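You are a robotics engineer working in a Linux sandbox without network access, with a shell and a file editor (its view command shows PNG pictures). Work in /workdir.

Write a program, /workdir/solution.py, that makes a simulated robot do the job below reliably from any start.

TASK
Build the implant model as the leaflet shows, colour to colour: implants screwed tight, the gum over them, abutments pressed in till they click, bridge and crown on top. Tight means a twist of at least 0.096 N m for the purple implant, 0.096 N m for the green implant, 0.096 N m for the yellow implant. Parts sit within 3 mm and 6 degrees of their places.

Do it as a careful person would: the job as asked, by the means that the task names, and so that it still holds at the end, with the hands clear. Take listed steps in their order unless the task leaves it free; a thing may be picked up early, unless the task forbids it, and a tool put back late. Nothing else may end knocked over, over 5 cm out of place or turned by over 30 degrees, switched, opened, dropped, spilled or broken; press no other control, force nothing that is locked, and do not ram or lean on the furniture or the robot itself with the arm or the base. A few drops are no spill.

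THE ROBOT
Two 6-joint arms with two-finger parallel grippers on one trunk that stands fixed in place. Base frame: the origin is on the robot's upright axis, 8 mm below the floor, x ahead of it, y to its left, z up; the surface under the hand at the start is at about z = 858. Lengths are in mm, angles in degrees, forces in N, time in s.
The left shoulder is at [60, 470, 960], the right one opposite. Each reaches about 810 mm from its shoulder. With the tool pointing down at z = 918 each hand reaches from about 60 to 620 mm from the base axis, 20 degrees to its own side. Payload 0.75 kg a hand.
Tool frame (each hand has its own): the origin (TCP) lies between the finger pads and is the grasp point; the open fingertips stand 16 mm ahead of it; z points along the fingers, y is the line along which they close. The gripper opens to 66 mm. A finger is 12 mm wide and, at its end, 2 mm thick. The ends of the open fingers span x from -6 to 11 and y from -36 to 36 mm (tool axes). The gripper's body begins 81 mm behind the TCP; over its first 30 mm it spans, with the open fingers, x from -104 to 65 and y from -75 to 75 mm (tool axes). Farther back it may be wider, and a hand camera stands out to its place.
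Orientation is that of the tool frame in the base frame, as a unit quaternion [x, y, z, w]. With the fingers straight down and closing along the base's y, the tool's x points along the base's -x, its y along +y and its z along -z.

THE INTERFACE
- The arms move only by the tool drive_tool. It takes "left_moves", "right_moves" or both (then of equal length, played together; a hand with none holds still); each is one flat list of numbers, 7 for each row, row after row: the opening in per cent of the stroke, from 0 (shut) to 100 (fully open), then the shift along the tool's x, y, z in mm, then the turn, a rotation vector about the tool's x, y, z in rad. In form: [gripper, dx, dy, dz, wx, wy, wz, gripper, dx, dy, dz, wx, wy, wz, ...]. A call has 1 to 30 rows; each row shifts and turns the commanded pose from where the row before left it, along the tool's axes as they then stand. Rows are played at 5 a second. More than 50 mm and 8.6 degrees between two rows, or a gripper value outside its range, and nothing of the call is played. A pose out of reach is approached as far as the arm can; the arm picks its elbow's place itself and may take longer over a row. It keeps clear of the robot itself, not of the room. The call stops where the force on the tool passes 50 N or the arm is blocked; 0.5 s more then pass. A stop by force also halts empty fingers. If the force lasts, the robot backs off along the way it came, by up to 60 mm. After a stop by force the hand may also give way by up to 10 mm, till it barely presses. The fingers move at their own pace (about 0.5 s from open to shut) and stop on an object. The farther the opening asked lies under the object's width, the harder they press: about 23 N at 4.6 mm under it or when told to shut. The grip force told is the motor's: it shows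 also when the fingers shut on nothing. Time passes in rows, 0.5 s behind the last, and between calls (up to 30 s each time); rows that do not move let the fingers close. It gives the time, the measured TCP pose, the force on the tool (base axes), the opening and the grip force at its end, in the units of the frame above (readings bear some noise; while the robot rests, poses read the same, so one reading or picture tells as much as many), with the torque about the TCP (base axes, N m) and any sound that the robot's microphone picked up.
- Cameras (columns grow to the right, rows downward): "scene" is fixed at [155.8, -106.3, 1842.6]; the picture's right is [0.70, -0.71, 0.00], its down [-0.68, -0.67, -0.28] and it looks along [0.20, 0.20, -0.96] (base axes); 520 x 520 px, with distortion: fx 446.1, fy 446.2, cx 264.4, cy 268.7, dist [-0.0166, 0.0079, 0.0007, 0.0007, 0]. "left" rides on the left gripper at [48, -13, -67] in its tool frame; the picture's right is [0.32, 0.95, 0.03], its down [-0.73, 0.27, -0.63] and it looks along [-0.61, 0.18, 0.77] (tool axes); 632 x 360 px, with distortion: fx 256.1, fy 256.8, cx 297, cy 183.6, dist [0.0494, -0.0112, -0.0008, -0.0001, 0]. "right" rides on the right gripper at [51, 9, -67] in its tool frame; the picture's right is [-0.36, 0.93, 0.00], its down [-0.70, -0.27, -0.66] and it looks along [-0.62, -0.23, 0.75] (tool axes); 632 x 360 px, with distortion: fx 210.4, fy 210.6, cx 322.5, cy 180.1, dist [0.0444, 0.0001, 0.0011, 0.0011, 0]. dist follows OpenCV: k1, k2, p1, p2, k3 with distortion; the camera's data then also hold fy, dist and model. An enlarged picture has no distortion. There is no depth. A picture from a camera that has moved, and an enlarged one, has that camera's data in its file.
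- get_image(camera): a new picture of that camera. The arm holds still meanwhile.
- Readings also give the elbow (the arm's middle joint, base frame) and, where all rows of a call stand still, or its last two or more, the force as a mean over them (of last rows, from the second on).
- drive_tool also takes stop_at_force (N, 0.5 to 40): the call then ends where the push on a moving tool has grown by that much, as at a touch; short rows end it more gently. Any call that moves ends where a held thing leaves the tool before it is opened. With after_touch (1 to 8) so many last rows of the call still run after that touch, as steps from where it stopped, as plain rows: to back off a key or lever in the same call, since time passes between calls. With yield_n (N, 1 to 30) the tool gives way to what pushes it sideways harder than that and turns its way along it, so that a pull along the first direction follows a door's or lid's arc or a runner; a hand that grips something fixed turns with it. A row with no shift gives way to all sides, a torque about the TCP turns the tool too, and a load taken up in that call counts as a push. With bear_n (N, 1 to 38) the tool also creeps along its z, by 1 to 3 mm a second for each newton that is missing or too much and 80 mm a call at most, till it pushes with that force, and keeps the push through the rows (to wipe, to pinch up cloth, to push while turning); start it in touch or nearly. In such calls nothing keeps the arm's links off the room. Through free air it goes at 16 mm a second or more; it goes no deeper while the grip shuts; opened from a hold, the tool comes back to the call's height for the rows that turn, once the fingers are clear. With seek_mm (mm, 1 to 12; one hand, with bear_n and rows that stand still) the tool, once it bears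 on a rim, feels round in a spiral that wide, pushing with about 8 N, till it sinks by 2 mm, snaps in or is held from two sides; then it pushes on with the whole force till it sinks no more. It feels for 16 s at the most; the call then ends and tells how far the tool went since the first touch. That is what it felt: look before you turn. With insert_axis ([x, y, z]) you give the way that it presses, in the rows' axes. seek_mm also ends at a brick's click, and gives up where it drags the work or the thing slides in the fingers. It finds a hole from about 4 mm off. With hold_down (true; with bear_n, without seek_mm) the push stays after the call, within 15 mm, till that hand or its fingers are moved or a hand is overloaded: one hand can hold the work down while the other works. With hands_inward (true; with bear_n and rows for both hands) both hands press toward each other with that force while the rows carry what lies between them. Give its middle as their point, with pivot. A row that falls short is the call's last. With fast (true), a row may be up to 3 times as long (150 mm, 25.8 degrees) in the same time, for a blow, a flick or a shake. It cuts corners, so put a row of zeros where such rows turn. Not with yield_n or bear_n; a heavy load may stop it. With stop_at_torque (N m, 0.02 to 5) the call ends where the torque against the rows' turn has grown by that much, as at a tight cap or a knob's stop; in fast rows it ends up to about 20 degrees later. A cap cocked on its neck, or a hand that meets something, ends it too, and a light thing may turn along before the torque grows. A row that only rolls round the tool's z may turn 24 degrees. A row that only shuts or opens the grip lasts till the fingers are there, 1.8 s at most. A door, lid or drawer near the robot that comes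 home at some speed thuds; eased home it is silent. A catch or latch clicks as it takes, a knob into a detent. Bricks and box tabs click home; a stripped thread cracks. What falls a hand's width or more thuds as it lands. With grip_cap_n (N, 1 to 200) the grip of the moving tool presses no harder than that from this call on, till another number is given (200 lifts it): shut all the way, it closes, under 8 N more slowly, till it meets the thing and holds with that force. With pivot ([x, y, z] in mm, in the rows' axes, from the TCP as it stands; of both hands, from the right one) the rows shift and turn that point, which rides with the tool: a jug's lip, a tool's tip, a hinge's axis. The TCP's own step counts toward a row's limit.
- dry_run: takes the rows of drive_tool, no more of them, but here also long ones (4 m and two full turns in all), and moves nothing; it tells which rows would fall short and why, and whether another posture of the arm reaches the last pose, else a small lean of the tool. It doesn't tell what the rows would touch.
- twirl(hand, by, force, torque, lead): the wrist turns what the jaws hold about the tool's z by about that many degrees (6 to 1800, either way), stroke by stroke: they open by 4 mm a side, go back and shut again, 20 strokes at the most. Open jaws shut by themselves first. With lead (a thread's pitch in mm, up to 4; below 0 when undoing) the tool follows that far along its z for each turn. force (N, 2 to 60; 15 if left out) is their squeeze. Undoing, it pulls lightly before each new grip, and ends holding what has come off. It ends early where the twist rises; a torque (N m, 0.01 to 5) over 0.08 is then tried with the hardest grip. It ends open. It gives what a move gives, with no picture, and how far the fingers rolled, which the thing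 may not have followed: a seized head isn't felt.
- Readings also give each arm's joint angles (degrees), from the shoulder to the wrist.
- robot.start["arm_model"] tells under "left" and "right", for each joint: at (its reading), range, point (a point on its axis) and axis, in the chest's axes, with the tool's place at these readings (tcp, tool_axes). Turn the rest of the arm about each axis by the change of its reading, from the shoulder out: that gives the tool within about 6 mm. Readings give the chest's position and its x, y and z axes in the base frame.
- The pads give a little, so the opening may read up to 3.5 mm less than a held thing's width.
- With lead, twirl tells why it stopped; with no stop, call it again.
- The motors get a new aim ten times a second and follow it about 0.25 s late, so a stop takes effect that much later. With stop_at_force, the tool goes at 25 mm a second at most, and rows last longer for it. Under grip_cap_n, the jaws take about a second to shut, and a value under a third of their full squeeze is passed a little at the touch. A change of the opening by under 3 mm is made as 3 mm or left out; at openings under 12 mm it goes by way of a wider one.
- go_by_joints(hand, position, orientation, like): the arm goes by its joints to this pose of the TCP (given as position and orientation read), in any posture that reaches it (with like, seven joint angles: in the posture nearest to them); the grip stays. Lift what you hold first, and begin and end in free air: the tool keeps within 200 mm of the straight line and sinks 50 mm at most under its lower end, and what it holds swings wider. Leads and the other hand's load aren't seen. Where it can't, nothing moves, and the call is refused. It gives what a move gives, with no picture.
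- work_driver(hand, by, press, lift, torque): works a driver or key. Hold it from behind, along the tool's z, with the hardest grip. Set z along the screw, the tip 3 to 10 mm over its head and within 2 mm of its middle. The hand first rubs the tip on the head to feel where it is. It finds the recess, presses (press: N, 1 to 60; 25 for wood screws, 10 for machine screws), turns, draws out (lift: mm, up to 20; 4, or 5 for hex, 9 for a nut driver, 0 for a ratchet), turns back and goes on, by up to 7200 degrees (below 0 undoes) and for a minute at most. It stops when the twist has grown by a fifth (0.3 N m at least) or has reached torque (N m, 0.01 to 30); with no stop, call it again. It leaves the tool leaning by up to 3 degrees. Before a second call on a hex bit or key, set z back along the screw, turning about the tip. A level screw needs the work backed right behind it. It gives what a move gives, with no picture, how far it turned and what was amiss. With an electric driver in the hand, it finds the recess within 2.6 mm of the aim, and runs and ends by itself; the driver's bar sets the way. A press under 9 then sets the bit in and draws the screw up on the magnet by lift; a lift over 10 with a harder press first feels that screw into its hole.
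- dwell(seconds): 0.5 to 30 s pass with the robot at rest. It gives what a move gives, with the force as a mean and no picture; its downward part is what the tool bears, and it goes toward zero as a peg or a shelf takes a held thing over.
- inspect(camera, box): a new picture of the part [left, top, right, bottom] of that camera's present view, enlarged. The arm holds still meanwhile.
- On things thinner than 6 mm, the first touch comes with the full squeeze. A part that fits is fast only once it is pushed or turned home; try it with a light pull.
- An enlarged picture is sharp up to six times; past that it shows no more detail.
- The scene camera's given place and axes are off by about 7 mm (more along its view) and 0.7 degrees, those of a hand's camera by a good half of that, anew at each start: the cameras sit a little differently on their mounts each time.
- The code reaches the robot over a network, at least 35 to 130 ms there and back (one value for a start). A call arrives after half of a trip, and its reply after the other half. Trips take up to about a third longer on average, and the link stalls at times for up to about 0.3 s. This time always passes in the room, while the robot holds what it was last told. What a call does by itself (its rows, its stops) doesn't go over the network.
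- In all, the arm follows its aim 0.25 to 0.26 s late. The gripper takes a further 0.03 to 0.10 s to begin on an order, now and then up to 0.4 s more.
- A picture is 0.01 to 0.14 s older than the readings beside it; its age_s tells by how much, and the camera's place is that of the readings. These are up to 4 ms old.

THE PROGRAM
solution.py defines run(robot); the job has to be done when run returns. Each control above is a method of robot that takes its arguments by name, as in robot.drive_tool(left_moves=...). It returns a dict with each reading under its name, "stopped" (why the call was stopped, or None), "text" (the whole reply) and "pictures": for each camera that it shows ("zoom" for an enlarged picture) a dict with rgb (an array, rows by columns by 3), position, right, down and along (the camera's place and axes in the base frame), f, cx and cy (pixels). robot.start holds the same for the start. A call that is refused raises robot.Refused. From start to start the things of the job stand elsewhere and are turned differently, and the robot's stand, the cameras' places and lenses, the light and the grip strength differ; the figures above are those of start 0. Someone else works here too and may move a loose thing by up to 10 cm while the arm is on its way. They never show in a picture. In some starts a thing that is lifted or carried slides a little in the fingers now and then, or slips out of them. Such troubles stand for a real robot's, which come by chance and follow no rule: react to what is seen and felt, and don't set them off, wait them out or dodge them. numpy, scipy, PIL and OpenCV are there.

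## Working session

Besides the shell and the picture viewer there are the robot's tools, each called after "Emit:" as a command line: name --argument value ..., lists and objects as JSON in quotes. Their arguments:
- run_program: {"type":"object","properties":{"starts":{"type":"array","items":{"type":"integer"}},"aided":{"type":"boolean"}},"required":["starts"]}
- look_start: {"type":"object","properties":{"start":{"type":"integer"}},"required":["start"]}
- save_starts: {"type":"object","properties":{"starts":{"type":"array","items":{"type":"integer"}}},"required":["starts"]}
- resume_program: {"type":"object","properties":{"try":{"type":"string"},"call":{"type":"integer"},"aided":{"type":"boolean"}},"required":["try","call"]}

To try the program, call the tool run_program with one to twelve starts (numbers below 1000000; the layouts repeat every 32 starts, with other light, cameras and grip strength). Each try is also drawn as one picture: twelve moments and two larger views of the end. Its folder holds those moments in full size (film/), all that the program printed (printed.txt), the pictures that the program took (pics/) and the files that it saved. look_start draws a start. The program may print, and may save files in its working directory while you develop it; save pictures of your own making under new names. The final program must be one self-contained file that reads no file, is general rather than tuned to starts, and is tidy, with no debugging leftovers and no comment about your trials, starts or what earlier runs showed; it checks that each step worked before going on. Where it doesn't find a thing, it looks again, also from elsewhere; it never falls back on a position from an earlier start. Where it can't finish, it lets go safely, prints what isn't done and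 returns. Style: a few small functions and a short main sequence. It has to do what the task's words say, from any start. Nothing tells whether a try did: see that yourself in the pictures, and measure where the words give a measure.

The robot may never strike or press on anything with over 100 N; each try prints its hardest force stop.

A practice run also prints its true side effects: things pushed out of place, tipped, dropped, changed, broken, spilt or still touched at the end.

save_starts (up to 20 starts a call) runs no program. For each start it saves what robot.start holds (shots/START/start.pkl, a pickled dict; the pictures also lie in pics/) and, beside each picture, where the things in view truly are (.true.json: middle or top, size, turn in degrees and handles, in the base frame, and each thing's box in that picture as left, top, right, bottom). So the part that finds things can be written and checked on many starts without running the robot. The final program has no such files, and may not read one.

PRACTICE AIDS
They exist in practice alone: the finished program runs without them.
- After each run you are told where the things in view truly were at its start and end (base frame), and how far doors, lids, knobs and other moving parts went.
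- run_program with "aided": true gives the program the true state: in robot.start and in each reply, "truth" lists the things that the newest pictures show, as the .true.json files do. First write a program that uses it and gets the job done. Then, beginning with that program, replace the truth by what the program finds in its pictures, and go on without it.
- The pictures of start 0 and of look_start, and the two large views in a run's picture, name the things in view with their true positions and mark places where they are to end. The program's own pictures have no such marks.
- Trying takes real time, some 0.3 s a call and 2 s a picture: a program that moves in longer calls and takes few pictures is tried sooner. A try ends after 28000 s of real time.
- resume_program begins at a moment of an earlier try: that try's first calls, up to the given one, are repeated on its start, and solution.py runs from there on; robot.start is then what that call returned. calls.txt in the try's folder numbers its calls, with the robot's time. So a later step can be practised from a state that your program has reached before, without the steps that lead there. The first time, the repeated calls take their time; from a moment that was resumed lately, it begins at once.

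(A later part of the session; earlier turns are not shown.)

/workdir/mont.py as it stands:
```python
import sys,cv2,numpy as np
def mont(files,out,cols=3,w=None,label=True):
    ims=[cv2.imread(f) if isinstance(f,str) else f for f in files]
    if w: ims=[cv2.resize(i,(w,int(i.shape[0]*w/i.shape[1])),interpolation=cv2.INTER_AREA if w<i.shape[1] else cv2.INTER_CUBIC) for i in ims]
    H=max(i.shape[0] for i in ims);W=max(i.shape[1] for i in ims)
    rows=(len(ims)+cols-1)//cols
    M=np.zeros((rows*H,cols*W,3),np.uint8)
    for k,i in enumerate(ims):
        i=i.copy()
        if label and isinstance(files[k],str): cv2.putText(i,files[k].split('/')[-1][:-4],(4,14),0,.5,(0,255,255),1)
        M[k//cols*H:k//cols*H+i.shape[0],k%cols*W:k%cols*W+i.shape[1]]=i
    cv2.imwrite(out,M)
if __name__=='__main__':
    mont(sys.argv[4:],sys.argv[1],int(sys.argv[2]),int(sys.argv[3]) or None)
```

View /workdir/tmp/a.png

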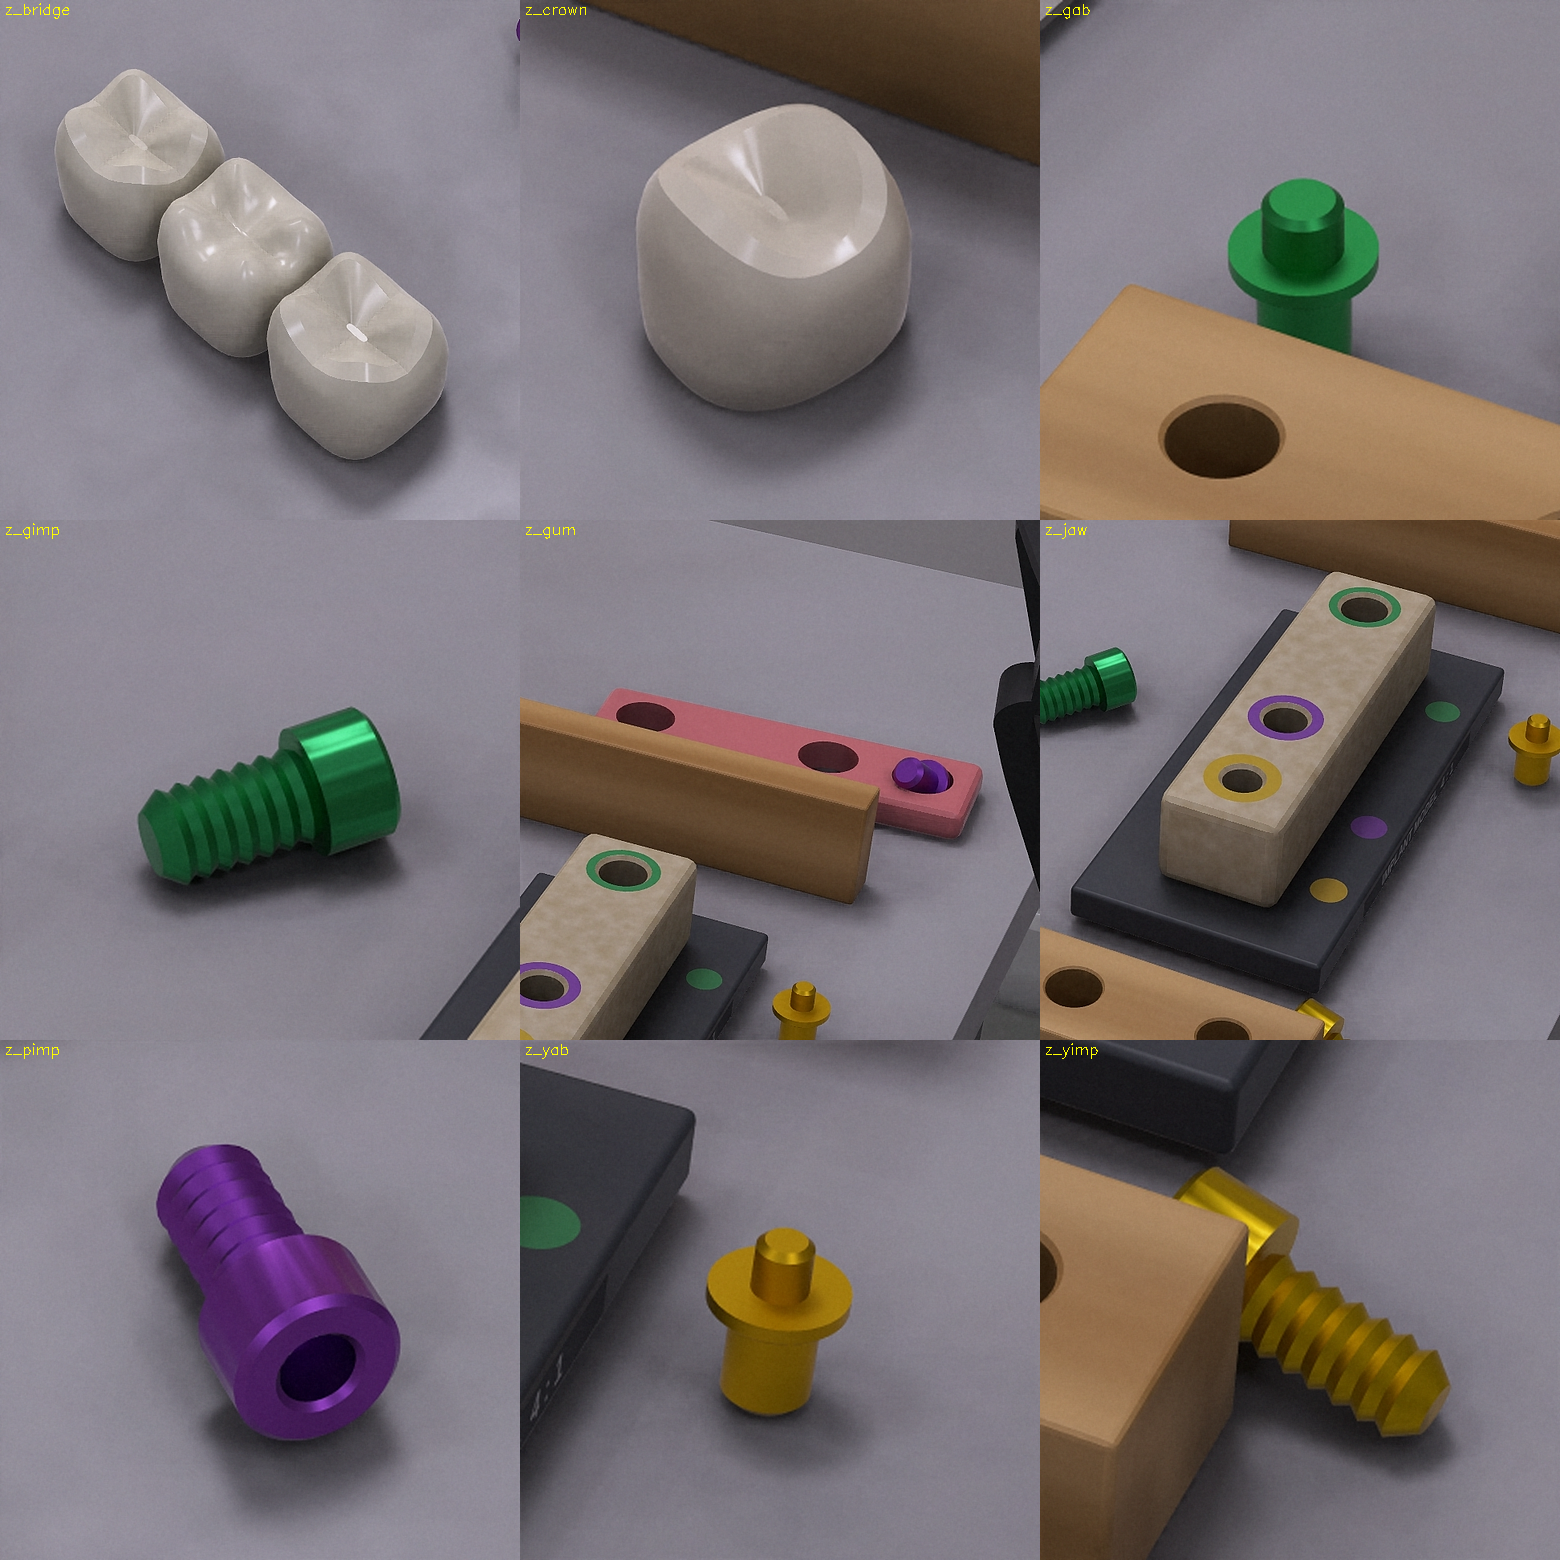

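View /workdir/tmp/b.png

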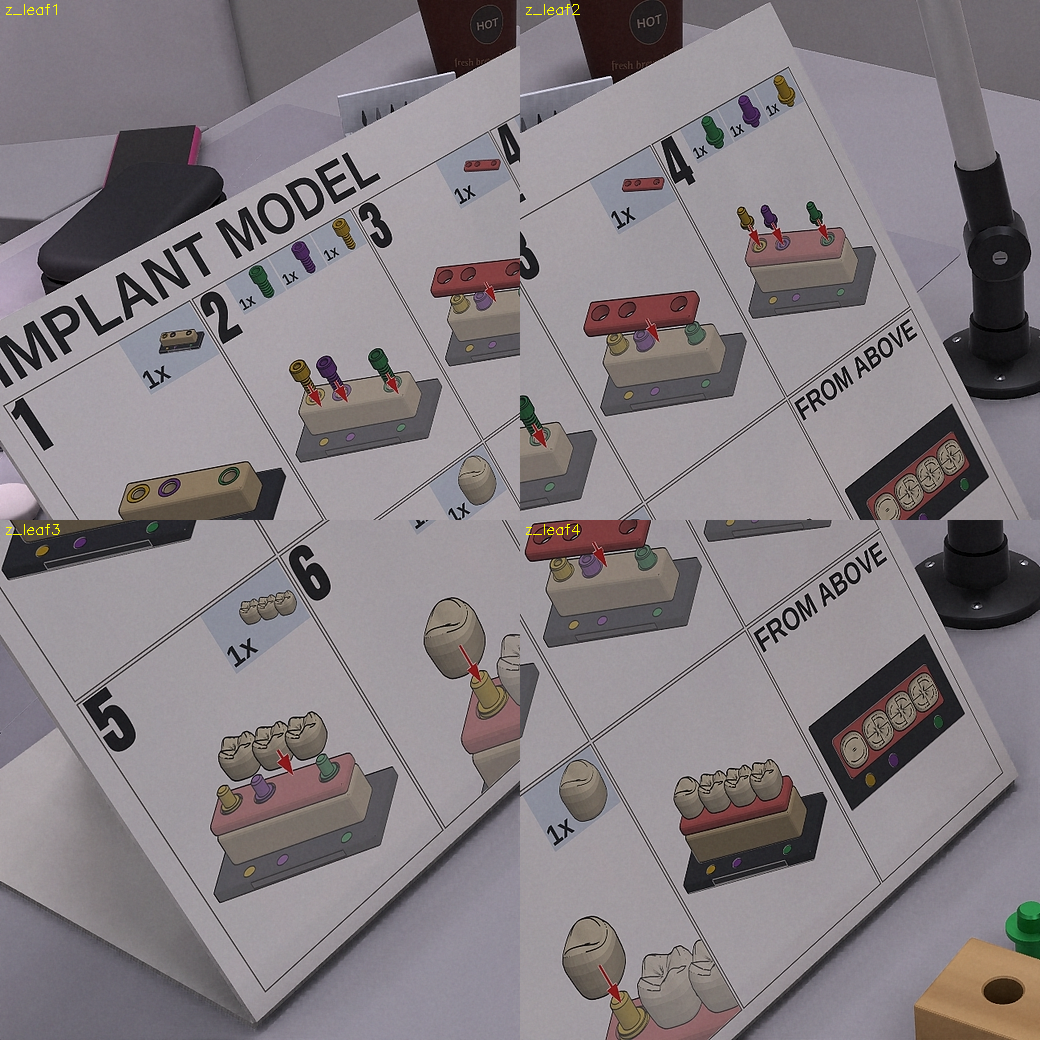

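```bash
cd /workdir; python3 - <<'E'
import json,os,pickle,numpy as np
from scipy.spatial.transform import Rotation as R
np.set_printoptions(precision=2,suppress=True,linewidth=200)
for s in range(22):
    d=pickle.load(open(f'shots/{s}/start.pkl','rb'))
    o=[]
    for h in('left','right'):
        p=d['pictures'][h];Rt=R.from_quat(d[h+'_orientation']).as_matrix()
        o.append(f"{(Rt.T@(p['position']-d[h+'_position'])).round()} {Rt.T@p['along']}")
    T={}
    for c in('scene','left','right'):
        p=f'/workdir/shots/{s}/pics/000_{c}.true.json'
        if os.path.exists(p): T.update({t['name']:t for t in json.load(open(p))['things']})
    print(s,*o, *[[int(v) for v in T[k]['size']] for k in('jawbone model','gum mask','dental bridge','green implant','green abutment') if k in T])
print()
for s in range(22):
    T={}
    for c in('scene','left','right'):
        p=f'/workdir/shots/{s}/pics/000_{c}.true.json'
        if os.path.exists(p): T.update({t['name']:t for t in json.load(open(p))['things']})
    if not T: continue
    j=T['jawbone model'];a=np.radians(j['yaw']);u=np.array([np.cos(a),np.sin(a)]);c=np.array(j['centre'][:2])
    print(s,[[int(np.hypot(*(c+u*k-[60,y]))) for k in(-60,-20,60)] for y in(470,-470)],[(k[:14],t['centre'],t.get('size'),t.get('yaw')) for k,t in T.items() if 'swivel' in k or 'leaf' in k])
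E
```

```text
0 [ 48. -13. -66.] [-0.61  0.18  0.77] [ 50.  10. -67.] [-0.62 -0.23  0.75] [196, 93, 53] [160, 45, 14] [118, 35, 31] [22, 22, 41] [20, 20, 28]
1 [ 45. -15. -66.] [-0.5   0.15  0.85] [ 50.   9. -67.] [-0.64 -0.13  0.75] [203, 96, 55] [166, 46, 14] [122, 37, 32] [23, 23, 42] [21, 21, 29]
2 [ 50. -16. -68.] [-0.61  0.22  0.76] [ 52.  12. -69.] [-0.63 -0.15  0.76] [195, 93, 53] [159, 45, 14] [117, 35, 31] [22, 22, 41] [20, 20, 28]
3 [ 51. -14. -68.] [-0.57  0.17  0.8 ] [ 47.  14. -70.] [-0.6  -0.09  0.8 ]
4 [ 55. -13. -67.] [-0.59  0.15  0.79] [ 45.  17. -68.] [-0.52 -0.21  0.83] [207, 98, 56] [169, 47, 15] [125, 37, 32] [24, 24, 43] [22, 22, 30]
5 [ 53.  -8. -66.] [-0.54  0.1   0.84] [ 46.  12. -68.] [-0.63 -0.2   0.75] [196, 93, 53] [161, 45, 14] [118, 35, 31] [22, 22, 41] [21, 21, 28]
6 [ 46. -17. -69.] [-0.61  0.23  0.76] [ 52.  19. -68.] [-0.59 -0.09  0.8 ] [208, 99, 56] [170, 47, 15] [125, 38, 33] [24, 24, 43] [22, 22, 30]
7 [ 56. -18. -71.] [-0.63  0.16  0.76] [ 47.  18. -68.] [-0.57 -0.11  0.82] [198, 94, 54] [162, 45, 14] [119, 36, 31] [23, 23, 41] [21, 21, 28]
8 [ 55. -11. -67.] [-0.57  0.19  0.8 ] [ 50.   8. -71.] [-0.56 -0.1   0.82] [210, 100, 57] [172, 48, 15] [127, 38, 33] [24, 24, 44] [22, 22, 30]
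9 [ 46. -13. -66.] [-0.55  0.1   0.83] [ 51.  20. -69.] [-0.54 -0.13  0.83] [201, 96, 55] [165, 46, 14] [121, 36, 32] [23, 23, 42] [21, 21, 29]
10 [ 48. -14. -69.] [-0.56  0.18  0.81] [ 50.  14. -66.] [-0.58 -0.18  0.79] [202, 96, 55] [166, 46, 14] [122, 37, 32] [23, 23, 42] [21, 21, 29]
11 [ 55. -21. -70.] [-0.64  0.1   0.76] [ 52.  11. -67.] [-0.6  -0.11  0.8 ] [194, 93, 53] [159, 44, 14] [117, 35, 31] [22, 22, 41] [20, 20, 28]
12 [ 49. -11. -69.] [-0.57  0.21  0.79] [ 52.  20. -70.] [-0.58 -0.18  0.79] [204, 97, 55] [167, 47, 15] [123, 37, 32] [23, 23, 43] [21, 21, 29]
13 [ 55. -15. -69.] [-0.5   0.2   0.84] [ 55.  10. -68.] [-0.59 -0.19  0.79] [195, 93, 53] [159, 44, 14] [117, 35, 31] [22, 22, 41] [20, 20, 28]
14 [ 55. -16. -69.] [-0.52  0.18  0.83] [ 48.  16. -69.] [-0.56 -0.2   0.81] [199, 95, 54] [163, 45, 14] [120, 36, 31] [23, 23, 42] [21, 21, 28]
15 [ 45. -14. -66.] [-0.6   0.12  0.79] [ 50.  18. -70.] [-0.62 -0.16  0.77] [195, 93, 53] [160, 45, 14] [118, 35, 31] [22, 22, 41] [20, 20, 28]
16 [ 55. -12. -66.] [-0.58  0.08  0.81] [ 51.  15. -69.] [-0.61 -0.13  0.79] [199, 95, 54] [163, 46, 14] [120, 36, 31] [23, 23, 42] [21, 21, 28]
17 [ 50. -13. -66.] [-0.55  0.19  0.81] [ 49.  19. -67.] [-0.56 -0.17  0.81] [195, 93, 53] [160, 45, 14] [118, 35, 31] [22, 22, 41] [20, 20, 28]
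18 [ 50. -18. -67.] [-0.59  0.23  0.77] [ 52.  18. -71.] [-0.56 -0.18  0.81] [198, 94, 54] [162, 45, 14] [119, 36, 31] [23, 23, 41] [21, 21, 28]
19 [ 52. -12. -71.] [-0.56  0.22  0.8 ] [ 47.  13. -67.] [-0.62 -0.19  0.76] [199, 95, 54] [163, 45, 14] [120, 36, 31] [23, 23, 42] [21, 21, 28]
20 [ 46.  -9. -66.] [-0.58  0.08  0.81] [ 52.  11. -67.] [-0.53 -0.2   0.82] [210, 100, 57] [172, 48, 15] [126, 38, 33] [24, 24, 44] [22, 22, 30]
21 [ 51. -18. -70.] [-0.62  0.11  0.78] [ 56.  11. -69.] [-0.59 -0.2   0.79] [207, 99, 56] [170, 47, 15] [125, 37, 33] [24, 24, 43] [22, 22, 30]

0 [[538, 562, 615], [667, 631, 559]] [('end lamp swive', [641.0, -155.0, 904.0], None, None)]
1 [[631, 666, 737], [482, 450, 391]] [('end lamp swive', [594.0, -289.0, 903.0], None, None), ('teaching lamp ', [618.0, 504.0, 903.0], None, None)]
2 [[567, 594, 653], [589, 553, 481]] [('end lamp swive', [616.0, -191.0, 903.0], None, None), ('implant model ', [671.0, 106.0, 983.0], [397.0, 182.0, 251.0], -97.0)]
4 [[509, 539, 601], [659, 624, 557]] [('end lamp swive', [638.0, -110.0, 897.0], None, None), ('implant model ', [657.0, 168.0, 978.0], [401.0, 184.0, 254.0], -96.0)]
5 [[586, 621, 692], [623, 597, 549]] [('implant model ', [662.0, 147.0, 978.0], [394.0, 181.0, 249.0], -88.0)]
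6 [[666, 695, 755], [557, 525, 463]] [('end lamp swive', [657.0, -304.0, 888.0], None, None), ('implant model ', [712.0, -13.0, 972.0], [410.0, 188.0, 259.0], -94.0)]
7 [[578, 609, 673], [600, 567, 504]] [('implant model ', [676.0, 72.0, 982.0], [410.0, 188.0, 259.0], -95.0), ('end lamp swive', [649.0, -194.0, 898.0], None, None)]
8 [[657, 690, 758], [619, 594, 550]] []
9 [[605, 632, 688], [603, 568, 501]] [('end lamp swive', [644.0, -238.0, 893.0], None, None)]
10 [[482, 512, 577], [641, 605, 534]] [('implant model ', [612.0, 223.0, 986.0], [412.0, 189.0, 260.0], -90.0), ('end lamp swive', [603.0, -105.0, 902.0], None, None)]
11 [[653, 684, 748], [549, 518, 459]] []
12 [[561, 591, 653], [632, 599, 535]] []
13 [[570, 595, 648], [651, 616, 546]] [('end lamp swive', [651.0, -182.0, 900.0], None, None)]
14 [[494, 525, 591], [690, 658, 598]] [('end lamp swive', [677.0, -43.0, 904.0], None, None), ('implant model ', [685.0, 209.0, 984.0], [397.0, 182.0, 251.0], -90.0)]
15 [[587, 616, 676], [574, 539, 470]] [('implant model ', [645.0, 53.0, 976.0], [408.0, 187.0, 258.0], -94.0), ('end lamp swive', [617.0, -229.0, 893.0], None, None)]
16 [[569, 600, 664], [563, 528, 460]] [('end lamp swive', [600.0, -206.0, 891.0], None, None), ('implant model ', [622.0, 32.0, 969.0], [390.0, 179.0, 247.0], -93.0)]
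17 [[650, 678, 737], [527, 492, 424]] [('end lamp swive', [617.0, -298.0, 891.0], None, None), ('teaching lamp ', [732.0, 487.0, 891.0], None, None)]
18 [[664, 699, 772], [538, 513, 469]] [('end lamp swive', [696.0, -245.0, 890.0], None, None), ('implant model ', [681.0, 23.0, 975.0], [412.0, 189.0, 261.0], -85.0)]
19 [[563, 596, 665], [615, 585, 529]] [('implant model ', [653.0, 193.0, 971.0], [391.0, 179.0, 247.0], -82.0), ('end lamp swive', [678.0, -124.0, 894.0], None, None)]
20 [[568, 603, 673], [606, 577, 523]] [('end lamp swive', [676.0, -145.0, 902.0], None, None), ('implant model ', [677.0, 106.0, 985.0], [407.0, 187.0, 257.0], -95.0)]
21 [[617, 643, 700], [577, 541, 471]] [('implant model ', [688.0, -20.0, 980.0], [411.0, 189.0, 260.0], -107.0), ('end lamp swive', [625.0, -266.0, 896.0], None, None)]
```

```bash
cd /workdir; mkdir -p dev; cat > dev/kin.py <<'E'
import numpy as np, cv2, pickle, time
from scipy.spatial.transform import Rotation as Rot
np.set_printoptions(precision=2,suppress=True,linewidth=200)
SIDE={'left':-1,'right':1}
def rx(a): c,s=np.cos(np.radians(a)),np.sin(np.radians(a)); return np.array([[1,0,0],[0,c,-s],[0,s,c]])
def ry(a): c,s=np.cos(np.radians(a)),np.sin(np.radians(a)); return np.array([[c,0,s],[0,1,0],[-s,0,c]])
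def rz(a): c,s=np.cos(np.radians(a)),np.sin(np.radians(a)); return np.array([[c,-s,0],[s,c,0],[0,0,1]])
def pose(R,p):
    T=np.eye(4);T[:3,:3]=R;T[:3,3]=p;return T
inv=np.linalg.inv
DOWN=ry(180)
def fk(h,q):
    s=SIDE[h];R=rz(s*q[0])@ry(q[1]);p=np.array([60,-470.*s,960])+R@[59.55,0,300]
    R=R@ry(q[2]-90);p=p+R@[300,0,0];R=R@rx(s*q[3])@ry(q[4])@rx(s*q[5]);p=p+R@[199.7,0,0]
    return pose(R@ry(90),p)
def diff(A,B):
    return np.r_[B[:3,3]-A[:3,3],Rot.from_matrix(B[:3,:3]@A[:3,:3].T).as_rotvec(degrees=True)]
def rd(r,h): return pose(Rot.from_quat(r[h+'_orientation']).as_matrix(),r[h+'_position'])
def jq(r,h): return np.delete(np.array(r[h+'_joint angles']),2)
def rows(A,B,g,step=30,turn=7):
    d=diff(A,B);n=max(1,int(np.ceil(max(np.linalg.norm(d[:3])/step,np.linalg.norm(d[3:])/turn))))
    out=[];P=A
    for i in range(1,n+1):
        Q=pose(Rot.from_rotvec(d[3:]*i/n,degrees=True).as_matrix()@A[:3,:3],A[:3,3]+d[:3]*i/n)
        D=inv(P)@Q;out+=[g,*D[:3,3],*Rot.from_matrix(D[:3,:3]).as_rotvec()];P=Q
    return [float(v) for v in out]
E
cat > solution.py <<'E'
import sys; sys.path.insert(0,'/workdir/dev')
from kin import *
def run(robot):
    h='right';r=robot.start
    print('fk',diff(rd(r,h),fk(h,jq(r,h))),diff(rd(r,'left'),fk('left',jq(r,'left'))))
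    C=rd(r,h);log=[]
    def drive(m,**k):
        t=time.time();r=robot.drive_tool(right_moves=m,**k);r['dt']=time.time()-t;return r
    T=pose(rz(45)@DOWN,[353,-148,1000])
    r=drive(rows(C,T,100));C=T
    print(r['text'],r.keys(),r['pictures'].keys(),r['dt'])
    print('err',diff(C,rd(r,h)))
    for i in range(3):
        r=drive([100,0,0,0,0,0,0]);print('zero',diff(C,rd(r,h)),r['dt'],r['clock'])
    r=robot.dwell(seconds=2);print('dwell',diff(C,rd(r,h)))
    for ax in range(3):
      for d in [1,1,1,1,-1,-1,-1,-1]:
        m=[100,0,0,0,0,0,0];m[1+ax]=d
        r=drive(m);print('step',ax,d,diff(np.eye(4),inv(C)@rd(r,h)),r['right_contact_force'])
    for g in (100,60,30,0):
        r=drive([g,0,0,0,0,0,0]);t=time.time();p=robot.get_image(camera=h);print(g,r['right_gripper_width'],time.time()-t,p.keys())
        log.append((r,p))
    robot.get_image(camera='scene')
    pickle.dump(log,open('log.pkl','wb'))
    print(robot.dry_run(right_moves=[100,-300,0,0,0,0,0])['text'])
E
```

```text
(no output)
```

Emit:
run_program --starts '[1]'

```text
start 1: the program ran to its end; ended at 32 s after 39 calls; force stops 0; side effects: none; picture: runs/005_start1/film.png
truly, at the start (base frame, mm): gum mask middle [354.0, -387.0, 865.0], turned -18.0 degrees; single crown middle [406.0, 127.0, 874.0], turned -45.0 degrees; dental bridge middle [409.0, 293.0, 874.0], turned 14.0 degrees; purple implant middle [270.0, 131.0, 868.0], turned -137.0 degrees; green implant middle [328.0, 121.0, 868.0], turned 149.0 degrees; yellow implant middle [462.0, 166.0, 867.0], turned -92.0 degrees; green abutment middle [381.0, -357.0, 867.0], turned -141.0 degrees; yellow abutment middle [471.0, -69.0, 867.0], turned 42.0 degrees; purple abutment middle [298.0, -370.0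, 877.0], turned 166.0 degrees; abutment stand middle [382.0, -305.0, 867.0], turned -93.0 degrees; jawbone model middle [353.0, -148.0, 885.0], turned -92.0 degrees; end lamp lower arm middle [626.0, -268.0, 1135.0], turned to 0.0 degrees (shut -30.0, open 30.0); end lamp swivel middle [594.0, -289.0, 903.0], turned to 0.0 degrees (shut -70.0, open 70.0); teaching lamp lower arm middle [671.0, 526.0, 1119.0], turned to 0.0 degrees (shut -30.0, open 30.0); teaching lamp swivel middle [618.0, 504.0, 903.0], turned to -0.0 degrees (shut -70.0, open 70.0); implant stand middle [372.0, 24.0, 875.0], turned -89.0 degrees
truly, at the end (base frame, mm): gum mask middle [354.0, -387.0, 865.0], turned -18.0 degrees; single crown middle [406.0, 127.0, 874.0], turned -45.0 degrees; dental bridge middle [409.0, 293.0, 874.0], turned 14.0 degrees; purple implant middle [270.0, 131.0, 868.0], turned -137.0 degrees; green implant middle [328.0, 121.0, 868.0], turned 149.0 degrees; yellow implant middle [462.0, 166.0, 867.0], turned -92.0 degrees; yellow abutment middle [471.0, -69.0, 867.0], turned 42.0 degrees; purple abutment middle [298.0, -370.0, 877.0], turned 166.0 degrees; jawbone model middle [353.0, -148.0, 885.0], turned -92.0 degrees; abutment stand middle [382.0, -305.0, 867.0], turned -93.0 degrees; implant stand middle [372.0, 24.0, 875.0], turned -89.0 degrees; end lamp swivel middle [594.0, -289.0, 903.0], turned to 0.0 degrees (shut -70.0, open 70.0); implant model leaflet middle [613.0, -13.0, 986.0], turned -95.0 degrees; end lamp lower arm middle [626.0, -268.0, 1135.0], turned to 0.0 degrees (shut -30.0, open 30.0); teaching lamp lower arm middle [671.0, 526.0, 1119.0], turned to 0.0 degrees (shut -30.0, open 30.0); teaching lamp swivel middle [618.0, 504.0, 903.0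], turned to -0.0 degrees (shut -70.0, open 70.0)
truly, parts that move: end lamp lower arm turns from -30 (shut) to 30 (open) degrees: 0 at the start, 0 to 0 on the way, 0 at the end; end lamp swivel turns from -70 (shut) to 70 (open) degrees: 0 at the start, 0 to 0 on the way, 0 at the end; teaching lamp lower arm turns from -30 (shut) to 30 (open) degrees: 0 at the start, 0 to 0 on the way, 0 at the end; teaching lamp swivel turns from -70 (shut) to 70 (open) degrees: -0 at the start, -0 to -0 on the way, -0 at the end
oint angles', 'right_elbow', "right joints allow a turn about the tool's z of", 'chest position', 'chest axes', 'pictures', 'dt']) dict_keys([]) 1.1865499019622803
err [-1.4  -4.    1.3  -0.32 -0.13 -0.48]
zero [-1.2  -3.    0.4  -0.32 -0.13 -0.44] 0.4524657726287842 2.8
zero [-1.2  -3.    0.4  -0.32 -0.13 -0.44] 0.46305131912231445 3.7
zero [-1.2  -3.    0.4  -0.32 -0.13 -0.44] 0.46166515350341797 4.5
dwell [-1.2  -3.    0.4  -0.32 -0.13 -0.44]
step 0 1 [ 2.83 -1.27 -0.4   0.32  0.13  0.33] [-7.4, -7.8, -2.3]
step 0 1 [ 2.4  -1.27 -0.5   0.26 -0.02  0.33] [-0.8, -1.7, 1.0]
step 0 1 [ 2.33 -1.2  -0.5   0.3  -0.12  0.33] [3.5, 2.6, 4.4]
step 0 1 [ 2.62 -1.2   0.5   0.26 -0.02  0.33] [6.3, 5.7, 5.4]
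step 0 -1 [ 2.62 -1.2   0.5   0.26 -0.02  0.33] [1.7, 0.8, 2.5]
step 0 -1 [ 2.69 -1.27  0.6   0.26 -0.02  0.33] [-4.0, -5.0, -2.0]
step 0 -1 [ 2.69 -1.27  0.6   0.26 -0.02  0.33] [-4.2, -5.9, -2.0]
step 0 -1 [ 2.26 -1.13  0.    0.34 -0.23  0.33] [-8.3, -10.7, -3.9]
step 1 1 [ 1.91 -1.06 -0.4   0.34 -0.23  0.33] [-10.3, -10.4, -4.9]
step 1 1 [ 1.84  0.   -0.7   0.34 -0.23  0.08] [-9.4, -11.0, -4.4]
step 1 1 [ 1.91  0.49 -0.7   0.34 -0.23  0.08] [-9.3, -11.4, -5.4]
step 1 1 [ 1.13  1.98 -0.6   0.24 -0.27  0.08] [-9.6, -11.3, -5.1]
step 1 -1 [ 1.13  1.98 -0.7   0.24 -0.27  0.08] [-7.0, -9.1, -3.8]
step 1 -1 [ 1.13  1.98 -0.7   0.24 -0.27  0.08] [-8.4, -8.7, -4.1]
step 1 -1 [ 1.27  1.13 -0.7   0.28 -0.38 -0.03] [-8.3, -7.4, -3.6]
step 1 -1 [ 1.27  0.85 -0.7   0.28 -0.38 -0.03] [-4.5, -4.2, -1.1]
step 2 1 [ 1.2   0.64 -0.7   0.28 -0.38 -0.03] [-3.7, -2.0, 1.2]
step 2 1 [ 1.2   0.64 -0.7   0.28 -0.38 -0.03] [-3.9, -2.9, 1.2]
step 2 1 [ 0.57  0.57 -0.6   0.28 -0.38 -0.03] [-1.5, -1.4, 3.1]
step 2 1 [ 0.    0.42 -0.6   0.26 -0.64 -0.03] [0.5, 1.7, 4.1]
step 2 -1 [ 0.    0.42 -0.6   0.26 -0.64 -0.03] [-1.8, -1.1, 1.5]
step 2 -1 [ 0.    0.42 -0.6   0.26 -0.64 -0.03] [-4.3, -4.0, -0.1]
step 2 -1 [ 0.42  0.42 -0.6   0.33 -0.49 -0.03] [-4.8, -5.7, -1.9]
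step 2 -1 [ 1.06  0.21 -0.9   0.24 -0.27 -0.03] [-8.0, -8.0, -4.8]
100 66.0 0.507502555847168 dict_keys(['stopped', 'text', 'taken', 'pictures'])
60 40.0 0.49925708770751953 dict_keys(['stopped', 'text', 'taken', 'pictures'])
30 20.0 0.4513883590698242 dict_keys(['stopped', 'text', 'taken', 'pictures'])
0 0.0 0.4340195655822754 dict_keys(['stopped', 'text', 'taken', 'pictures'])
right hand would fall short: row 1 (row 1: the arm is stretched; short by 181.0 mm and 0.0 degrees; no clear posture reaches the last pose from here)
```

```bash
cd /workdir/runs/005_start1; head -32 printed.txt | cut -c1-300; ls pics; python3 ../../mont.py ../../tmp/a.png 2 0 $(ls pics/*right.png | tail -4); head -5 calls.txt; ls film
```

```text
fk [ 0.04 -0.25  0.41 -0.02 -0.09  0.1 ] [-0.12  0.08 -0.03  0.    0.03  0.01]
clock: 2.0
left_position: [299.7, 469.5, 1147.4]
left_orientation: [0.001, 1.0, 0.0, -0.005]
left_contact_force: [-3.3, 0.2, -3.3]
left_moment: [-0.02, -0.24, -0.01]
left_gripper_width: 66.0
left_grip_force: 0.0
left_joint angles: [0.1, -19.9, 0.0, 93.5, 0.0, 107.0, 0.0]
left_elbow: [14.0, 470.2, 1261.9]
right_position: [351.6, -152.0, 1001.3]
right_orientation: [-0.379, 0.926, -0.003, 0.0]
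right_contact_force: [-8.0, -9.8, -3.8]
right_moment: [-0.2, 0.15, -0.01]
right_gripper_width: 66.0
right_grip_force: 0.0
right_joint angles: [47.7, 14.8, 0.0, 81.7, -0.3, 83.7, 3.2]
right_elbow: [150.1, -370.9, 1235.0]
right joints allow a turn about the tool's z of: [170.0, -170.0]
chest position: [-0.2, 0.1, 960.0]
chest axes: [[1.0, 0.0, 0.0], [0.0, 1.0, 0.0], [0.0, 0.0, 1.0]] dict_keys(['stopped', 'text', 'clock', 'left_position', 'left_orientation', 'left_contact_force', 'left_moment', 'left_gripper_width', 'left_grip_force', 'left_joint angles', 'left_elbow', 'right_position', 'right_orientation', 'right_c
err [-1.4  -4.    1.3  -0.32 -0.13 -0.48]
zero [-1.2  -3.    0.4  -0.32 -0.13 -0.44] 0.4524657726287842 2.8
zero [-1.2  -3.    0.4  -0.32 -0.13 -0.44] 0.46305131912231445 3.7
zero [-1.2  -3.    0.4  -0.32 -0.13 -0.44] 0.46166515350341797 4.5
dwell [-1.2  -3.    0.4  -0.32 -0.13 -0.44]
step 0 1 [ 2.83 -1.27 -0.4   0.32  0.13  0.33] [-7.4, -7.8, -2.3]
step 0 1 [ 2.4  -1.27 -0.5   0.26 -0.02  0.33] [-0.8, -1.7, 1.0]
step 0 1 [ 2.33 -1.2  -0.5   0.3  -0.12  0.33] [3.5, 2.6, 4.4]
step 0 1 [ 2.62 -1.2   0.5   0.26 -0.02  0.33] [6.3, 5.7, 5.4]
step 0 -1 [ 2.62 -1.2   0.5   0.26 -0.02  0.33] [1.7, 0.8, 2.5]
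step 0 -1 [ 2.69 -1.27  0.6   0.26 -0.02  0.33] [-4.0, -5.0, -2.0]
000_left.json
000_left.png
000_right.json
000_right.png
000_scene.json
000_scene.png
036_right.json
036_right.png
038_right.json
038_right.png
040_right.json
040_right.png
042_right.json
042_right.png
043_scene.json
043_scene.png
1 2.0 s drive_tool
2 2.8 s drive_tool
3 3.7 s drive_tool
4 4.5 s drive_tool
5 7.1 s dwell
00_0s.png
01_7s.png
02_7s.png
03_12s.png
04_17s.png
05_17s.png
06_22s.png
07_22s.png
08_27s.png
09_32s.png
10_32s.png
11_32s.png
```

View /workdir/tmp/a.png

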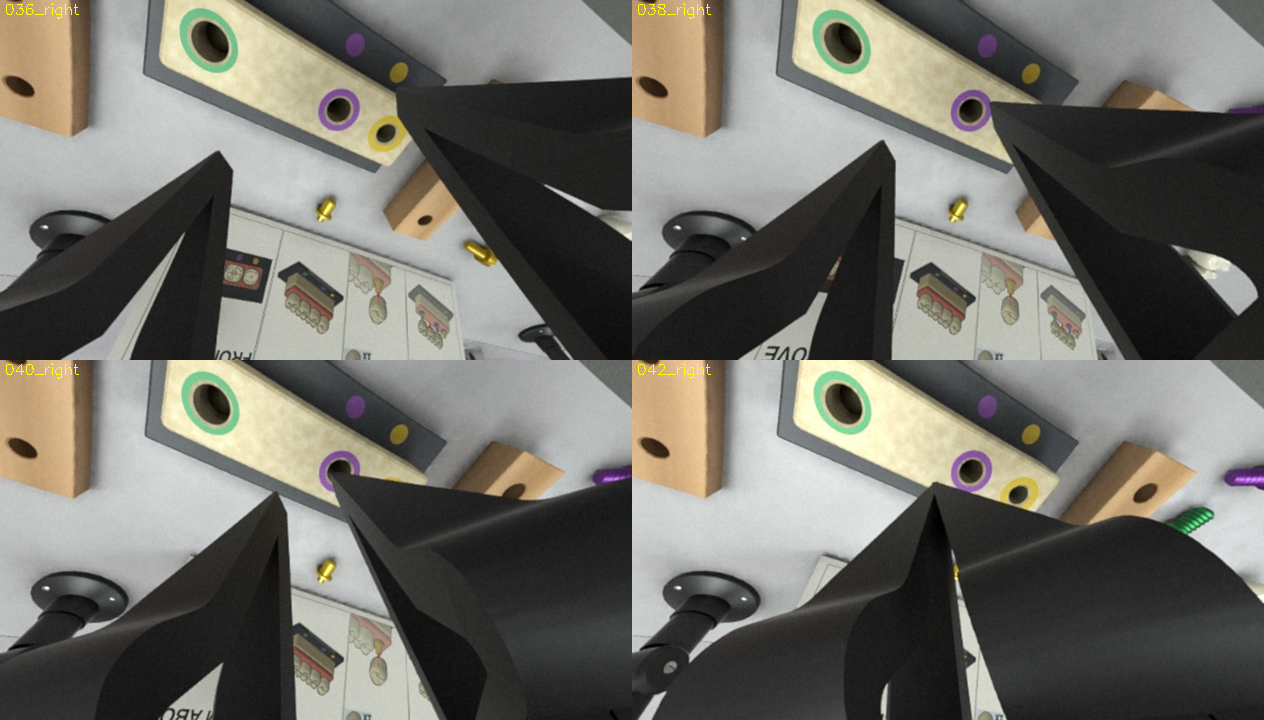

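View /workdir/runs/005_start1/film.png

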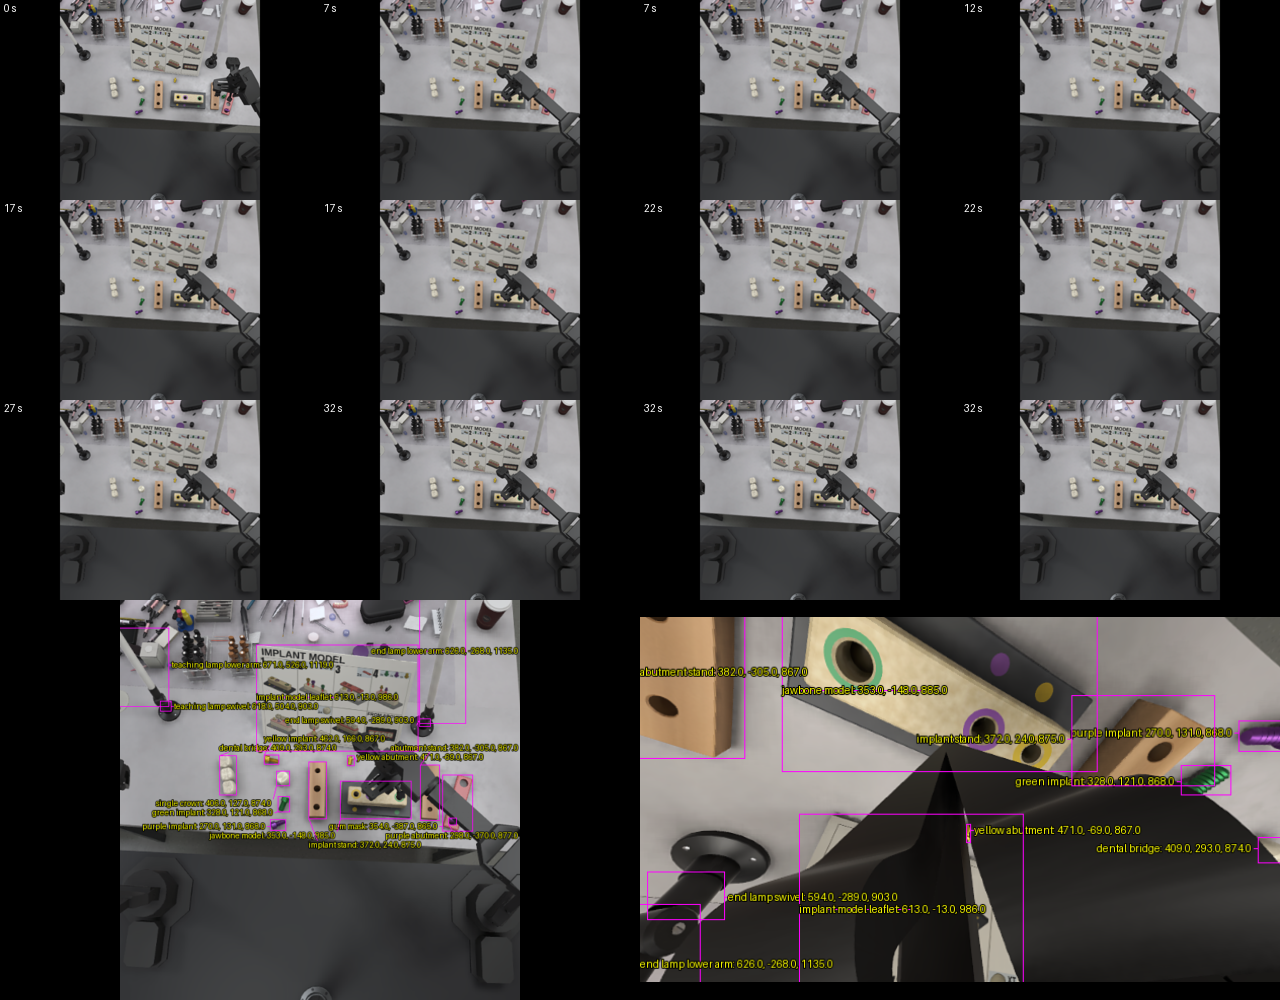

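```bash
cd /workdir; cat >> dev/kin.py <<'E'
UP,FORE,TOOL=np.hypot(59.55,300),300,199.7
BEND=np.degrees(np.arctan2(59.55,300))
def ik(h,T,near):
    s=SIDE[h];w=T[:3,3]-TOOL*T[:3,2]-[60,-470.*s,960]
    a=np.degrees(np.arctan2(w[1],w[0]));r=np.hypot(w[0],w[1]);D=np.linalg.norm(w)
    if D>UP+FORE: return None
    e=np.degrees(np.arccos((D*D-UP*UP-FORE*FORE)/(2*UP*FORE)))
    sh=np.degrees(np.arctan2(r,w[2])-np.arccos((D*D+UP*UP-FORE*FORE)/(2*UP*D)))-BEND
    el=e+BEND
    M=(rz(a)@ry(sh+el-90)).T@T[:3,:3]@ry(-90)
    p=np.degrees(np.arccos(np.clip(M[0,0],-1,1)));r1=np.degrees(np.arctan2(M[1,0],-M[2,0]));r2=np.degrees(np.arctan2(M[0,1],M[0,2]))
    wrap=lambda x:(x+180)%360-180
    c=[np.array([s*a,sh,el,s*r1,p,s*r2]),np.array([s*a,sh,el,wrap(s*r1+180),-p,wrap(s*r2+180)])]
    return min(c,key=lambda q:np.abs(q-near).sum())
class Rec:
    def __init__(s,robot):
        s.robot=robot;s.n=0;s.start=robot.start;s.r=robot.start;s.f=open('log.pkl','wb');s.Refused=robot.Refused
        s.C={h:rd(s.r,h) for h in SIDE};s.g={h:s.r[h+'_gripper_width']/.66 for h in SIDE};s.tag=''
        s.dump('start',{},s.r)
    def dump(s,name,k,r):
        pickle.dump(dict(n=s.n,name=name,args=k,tag=s.tag,C=dict(s.C),r={a:b for a,b in r.items() if a!='pictures'}),s.f);s.f.flush()
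    def __getattr__(s,name):
        def f(**k):
            s.n+=1;r=getattr(s.robot,name)(**k)
            if 'clock' in r and 'left_position' in r: s.r=r
            s.dump(name,k,r);return r
        return f
    def line(s,h,T,g=None,**k):
        if g is not None:s.g[h]=g
        m=rows(s.C[h],T,min(100,s.g[h]),45,8)+[min(100,s.g[h]),0,0,0,0,0,0];s.C[h]=T
        for i in range(0,len(m),210): r=s.drive_tool(**{h+'_moves':m[i:i+210]},**k)
        if r['stopped']: print('STOP',r['stopped'])
        return r
def load(run):
    out=[];f=open(run+'/log.pkl','rb')
    while 1:
        try: out.append(pickle.load(f))
        except Exception: return out
E
cat > solution.py <<'E'
import sys; sys.path.insert(0,'/workdir/dev')
from kin import *
def run(robot):
    t0=time.time();R=Rec(robot);print(time.ctime())
    T={t['name']:t for t in robot.start['truth']};j=np.array(T['jawbone model']['centre'])
    R.line('left',pose(DOWN,[300,400,1120]))
    h='right';d=j[:2]-[60,-470];az=np.degrees(np.arctan2(d[1],d[0]))
    Rm=rz(10)@ry(-12)@DOWN
    P=pose(Rm,j+[0,-20,28]-Rm@[10,0,95])
    R.line(h,pose(Rm,[*P[:2,3],1080]));r=R.line(h,P)
    q0=ik(h,P,jq(r,h));print(q0)
    R.get_image(camera=h)
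    for k in range(6):
        for dq in (3,0,-3,0):
            q=q0.copy();q[k]+=dq*(1 if k<3 else 2);R.tag=f'j{k} {dq}'
            r=R.line(h,fk(h,q));print(k,dq,ik(h,rd(r,h),q)-q,jq(r,h)-q,r[h+'_contact_force'],r[h+'_moment'])
            if dq==0: R.inspect(camera=h,box=[110,0,510,228])
    print(time.time()-t0,time.ctime())
E
```

```text
(no output)
```

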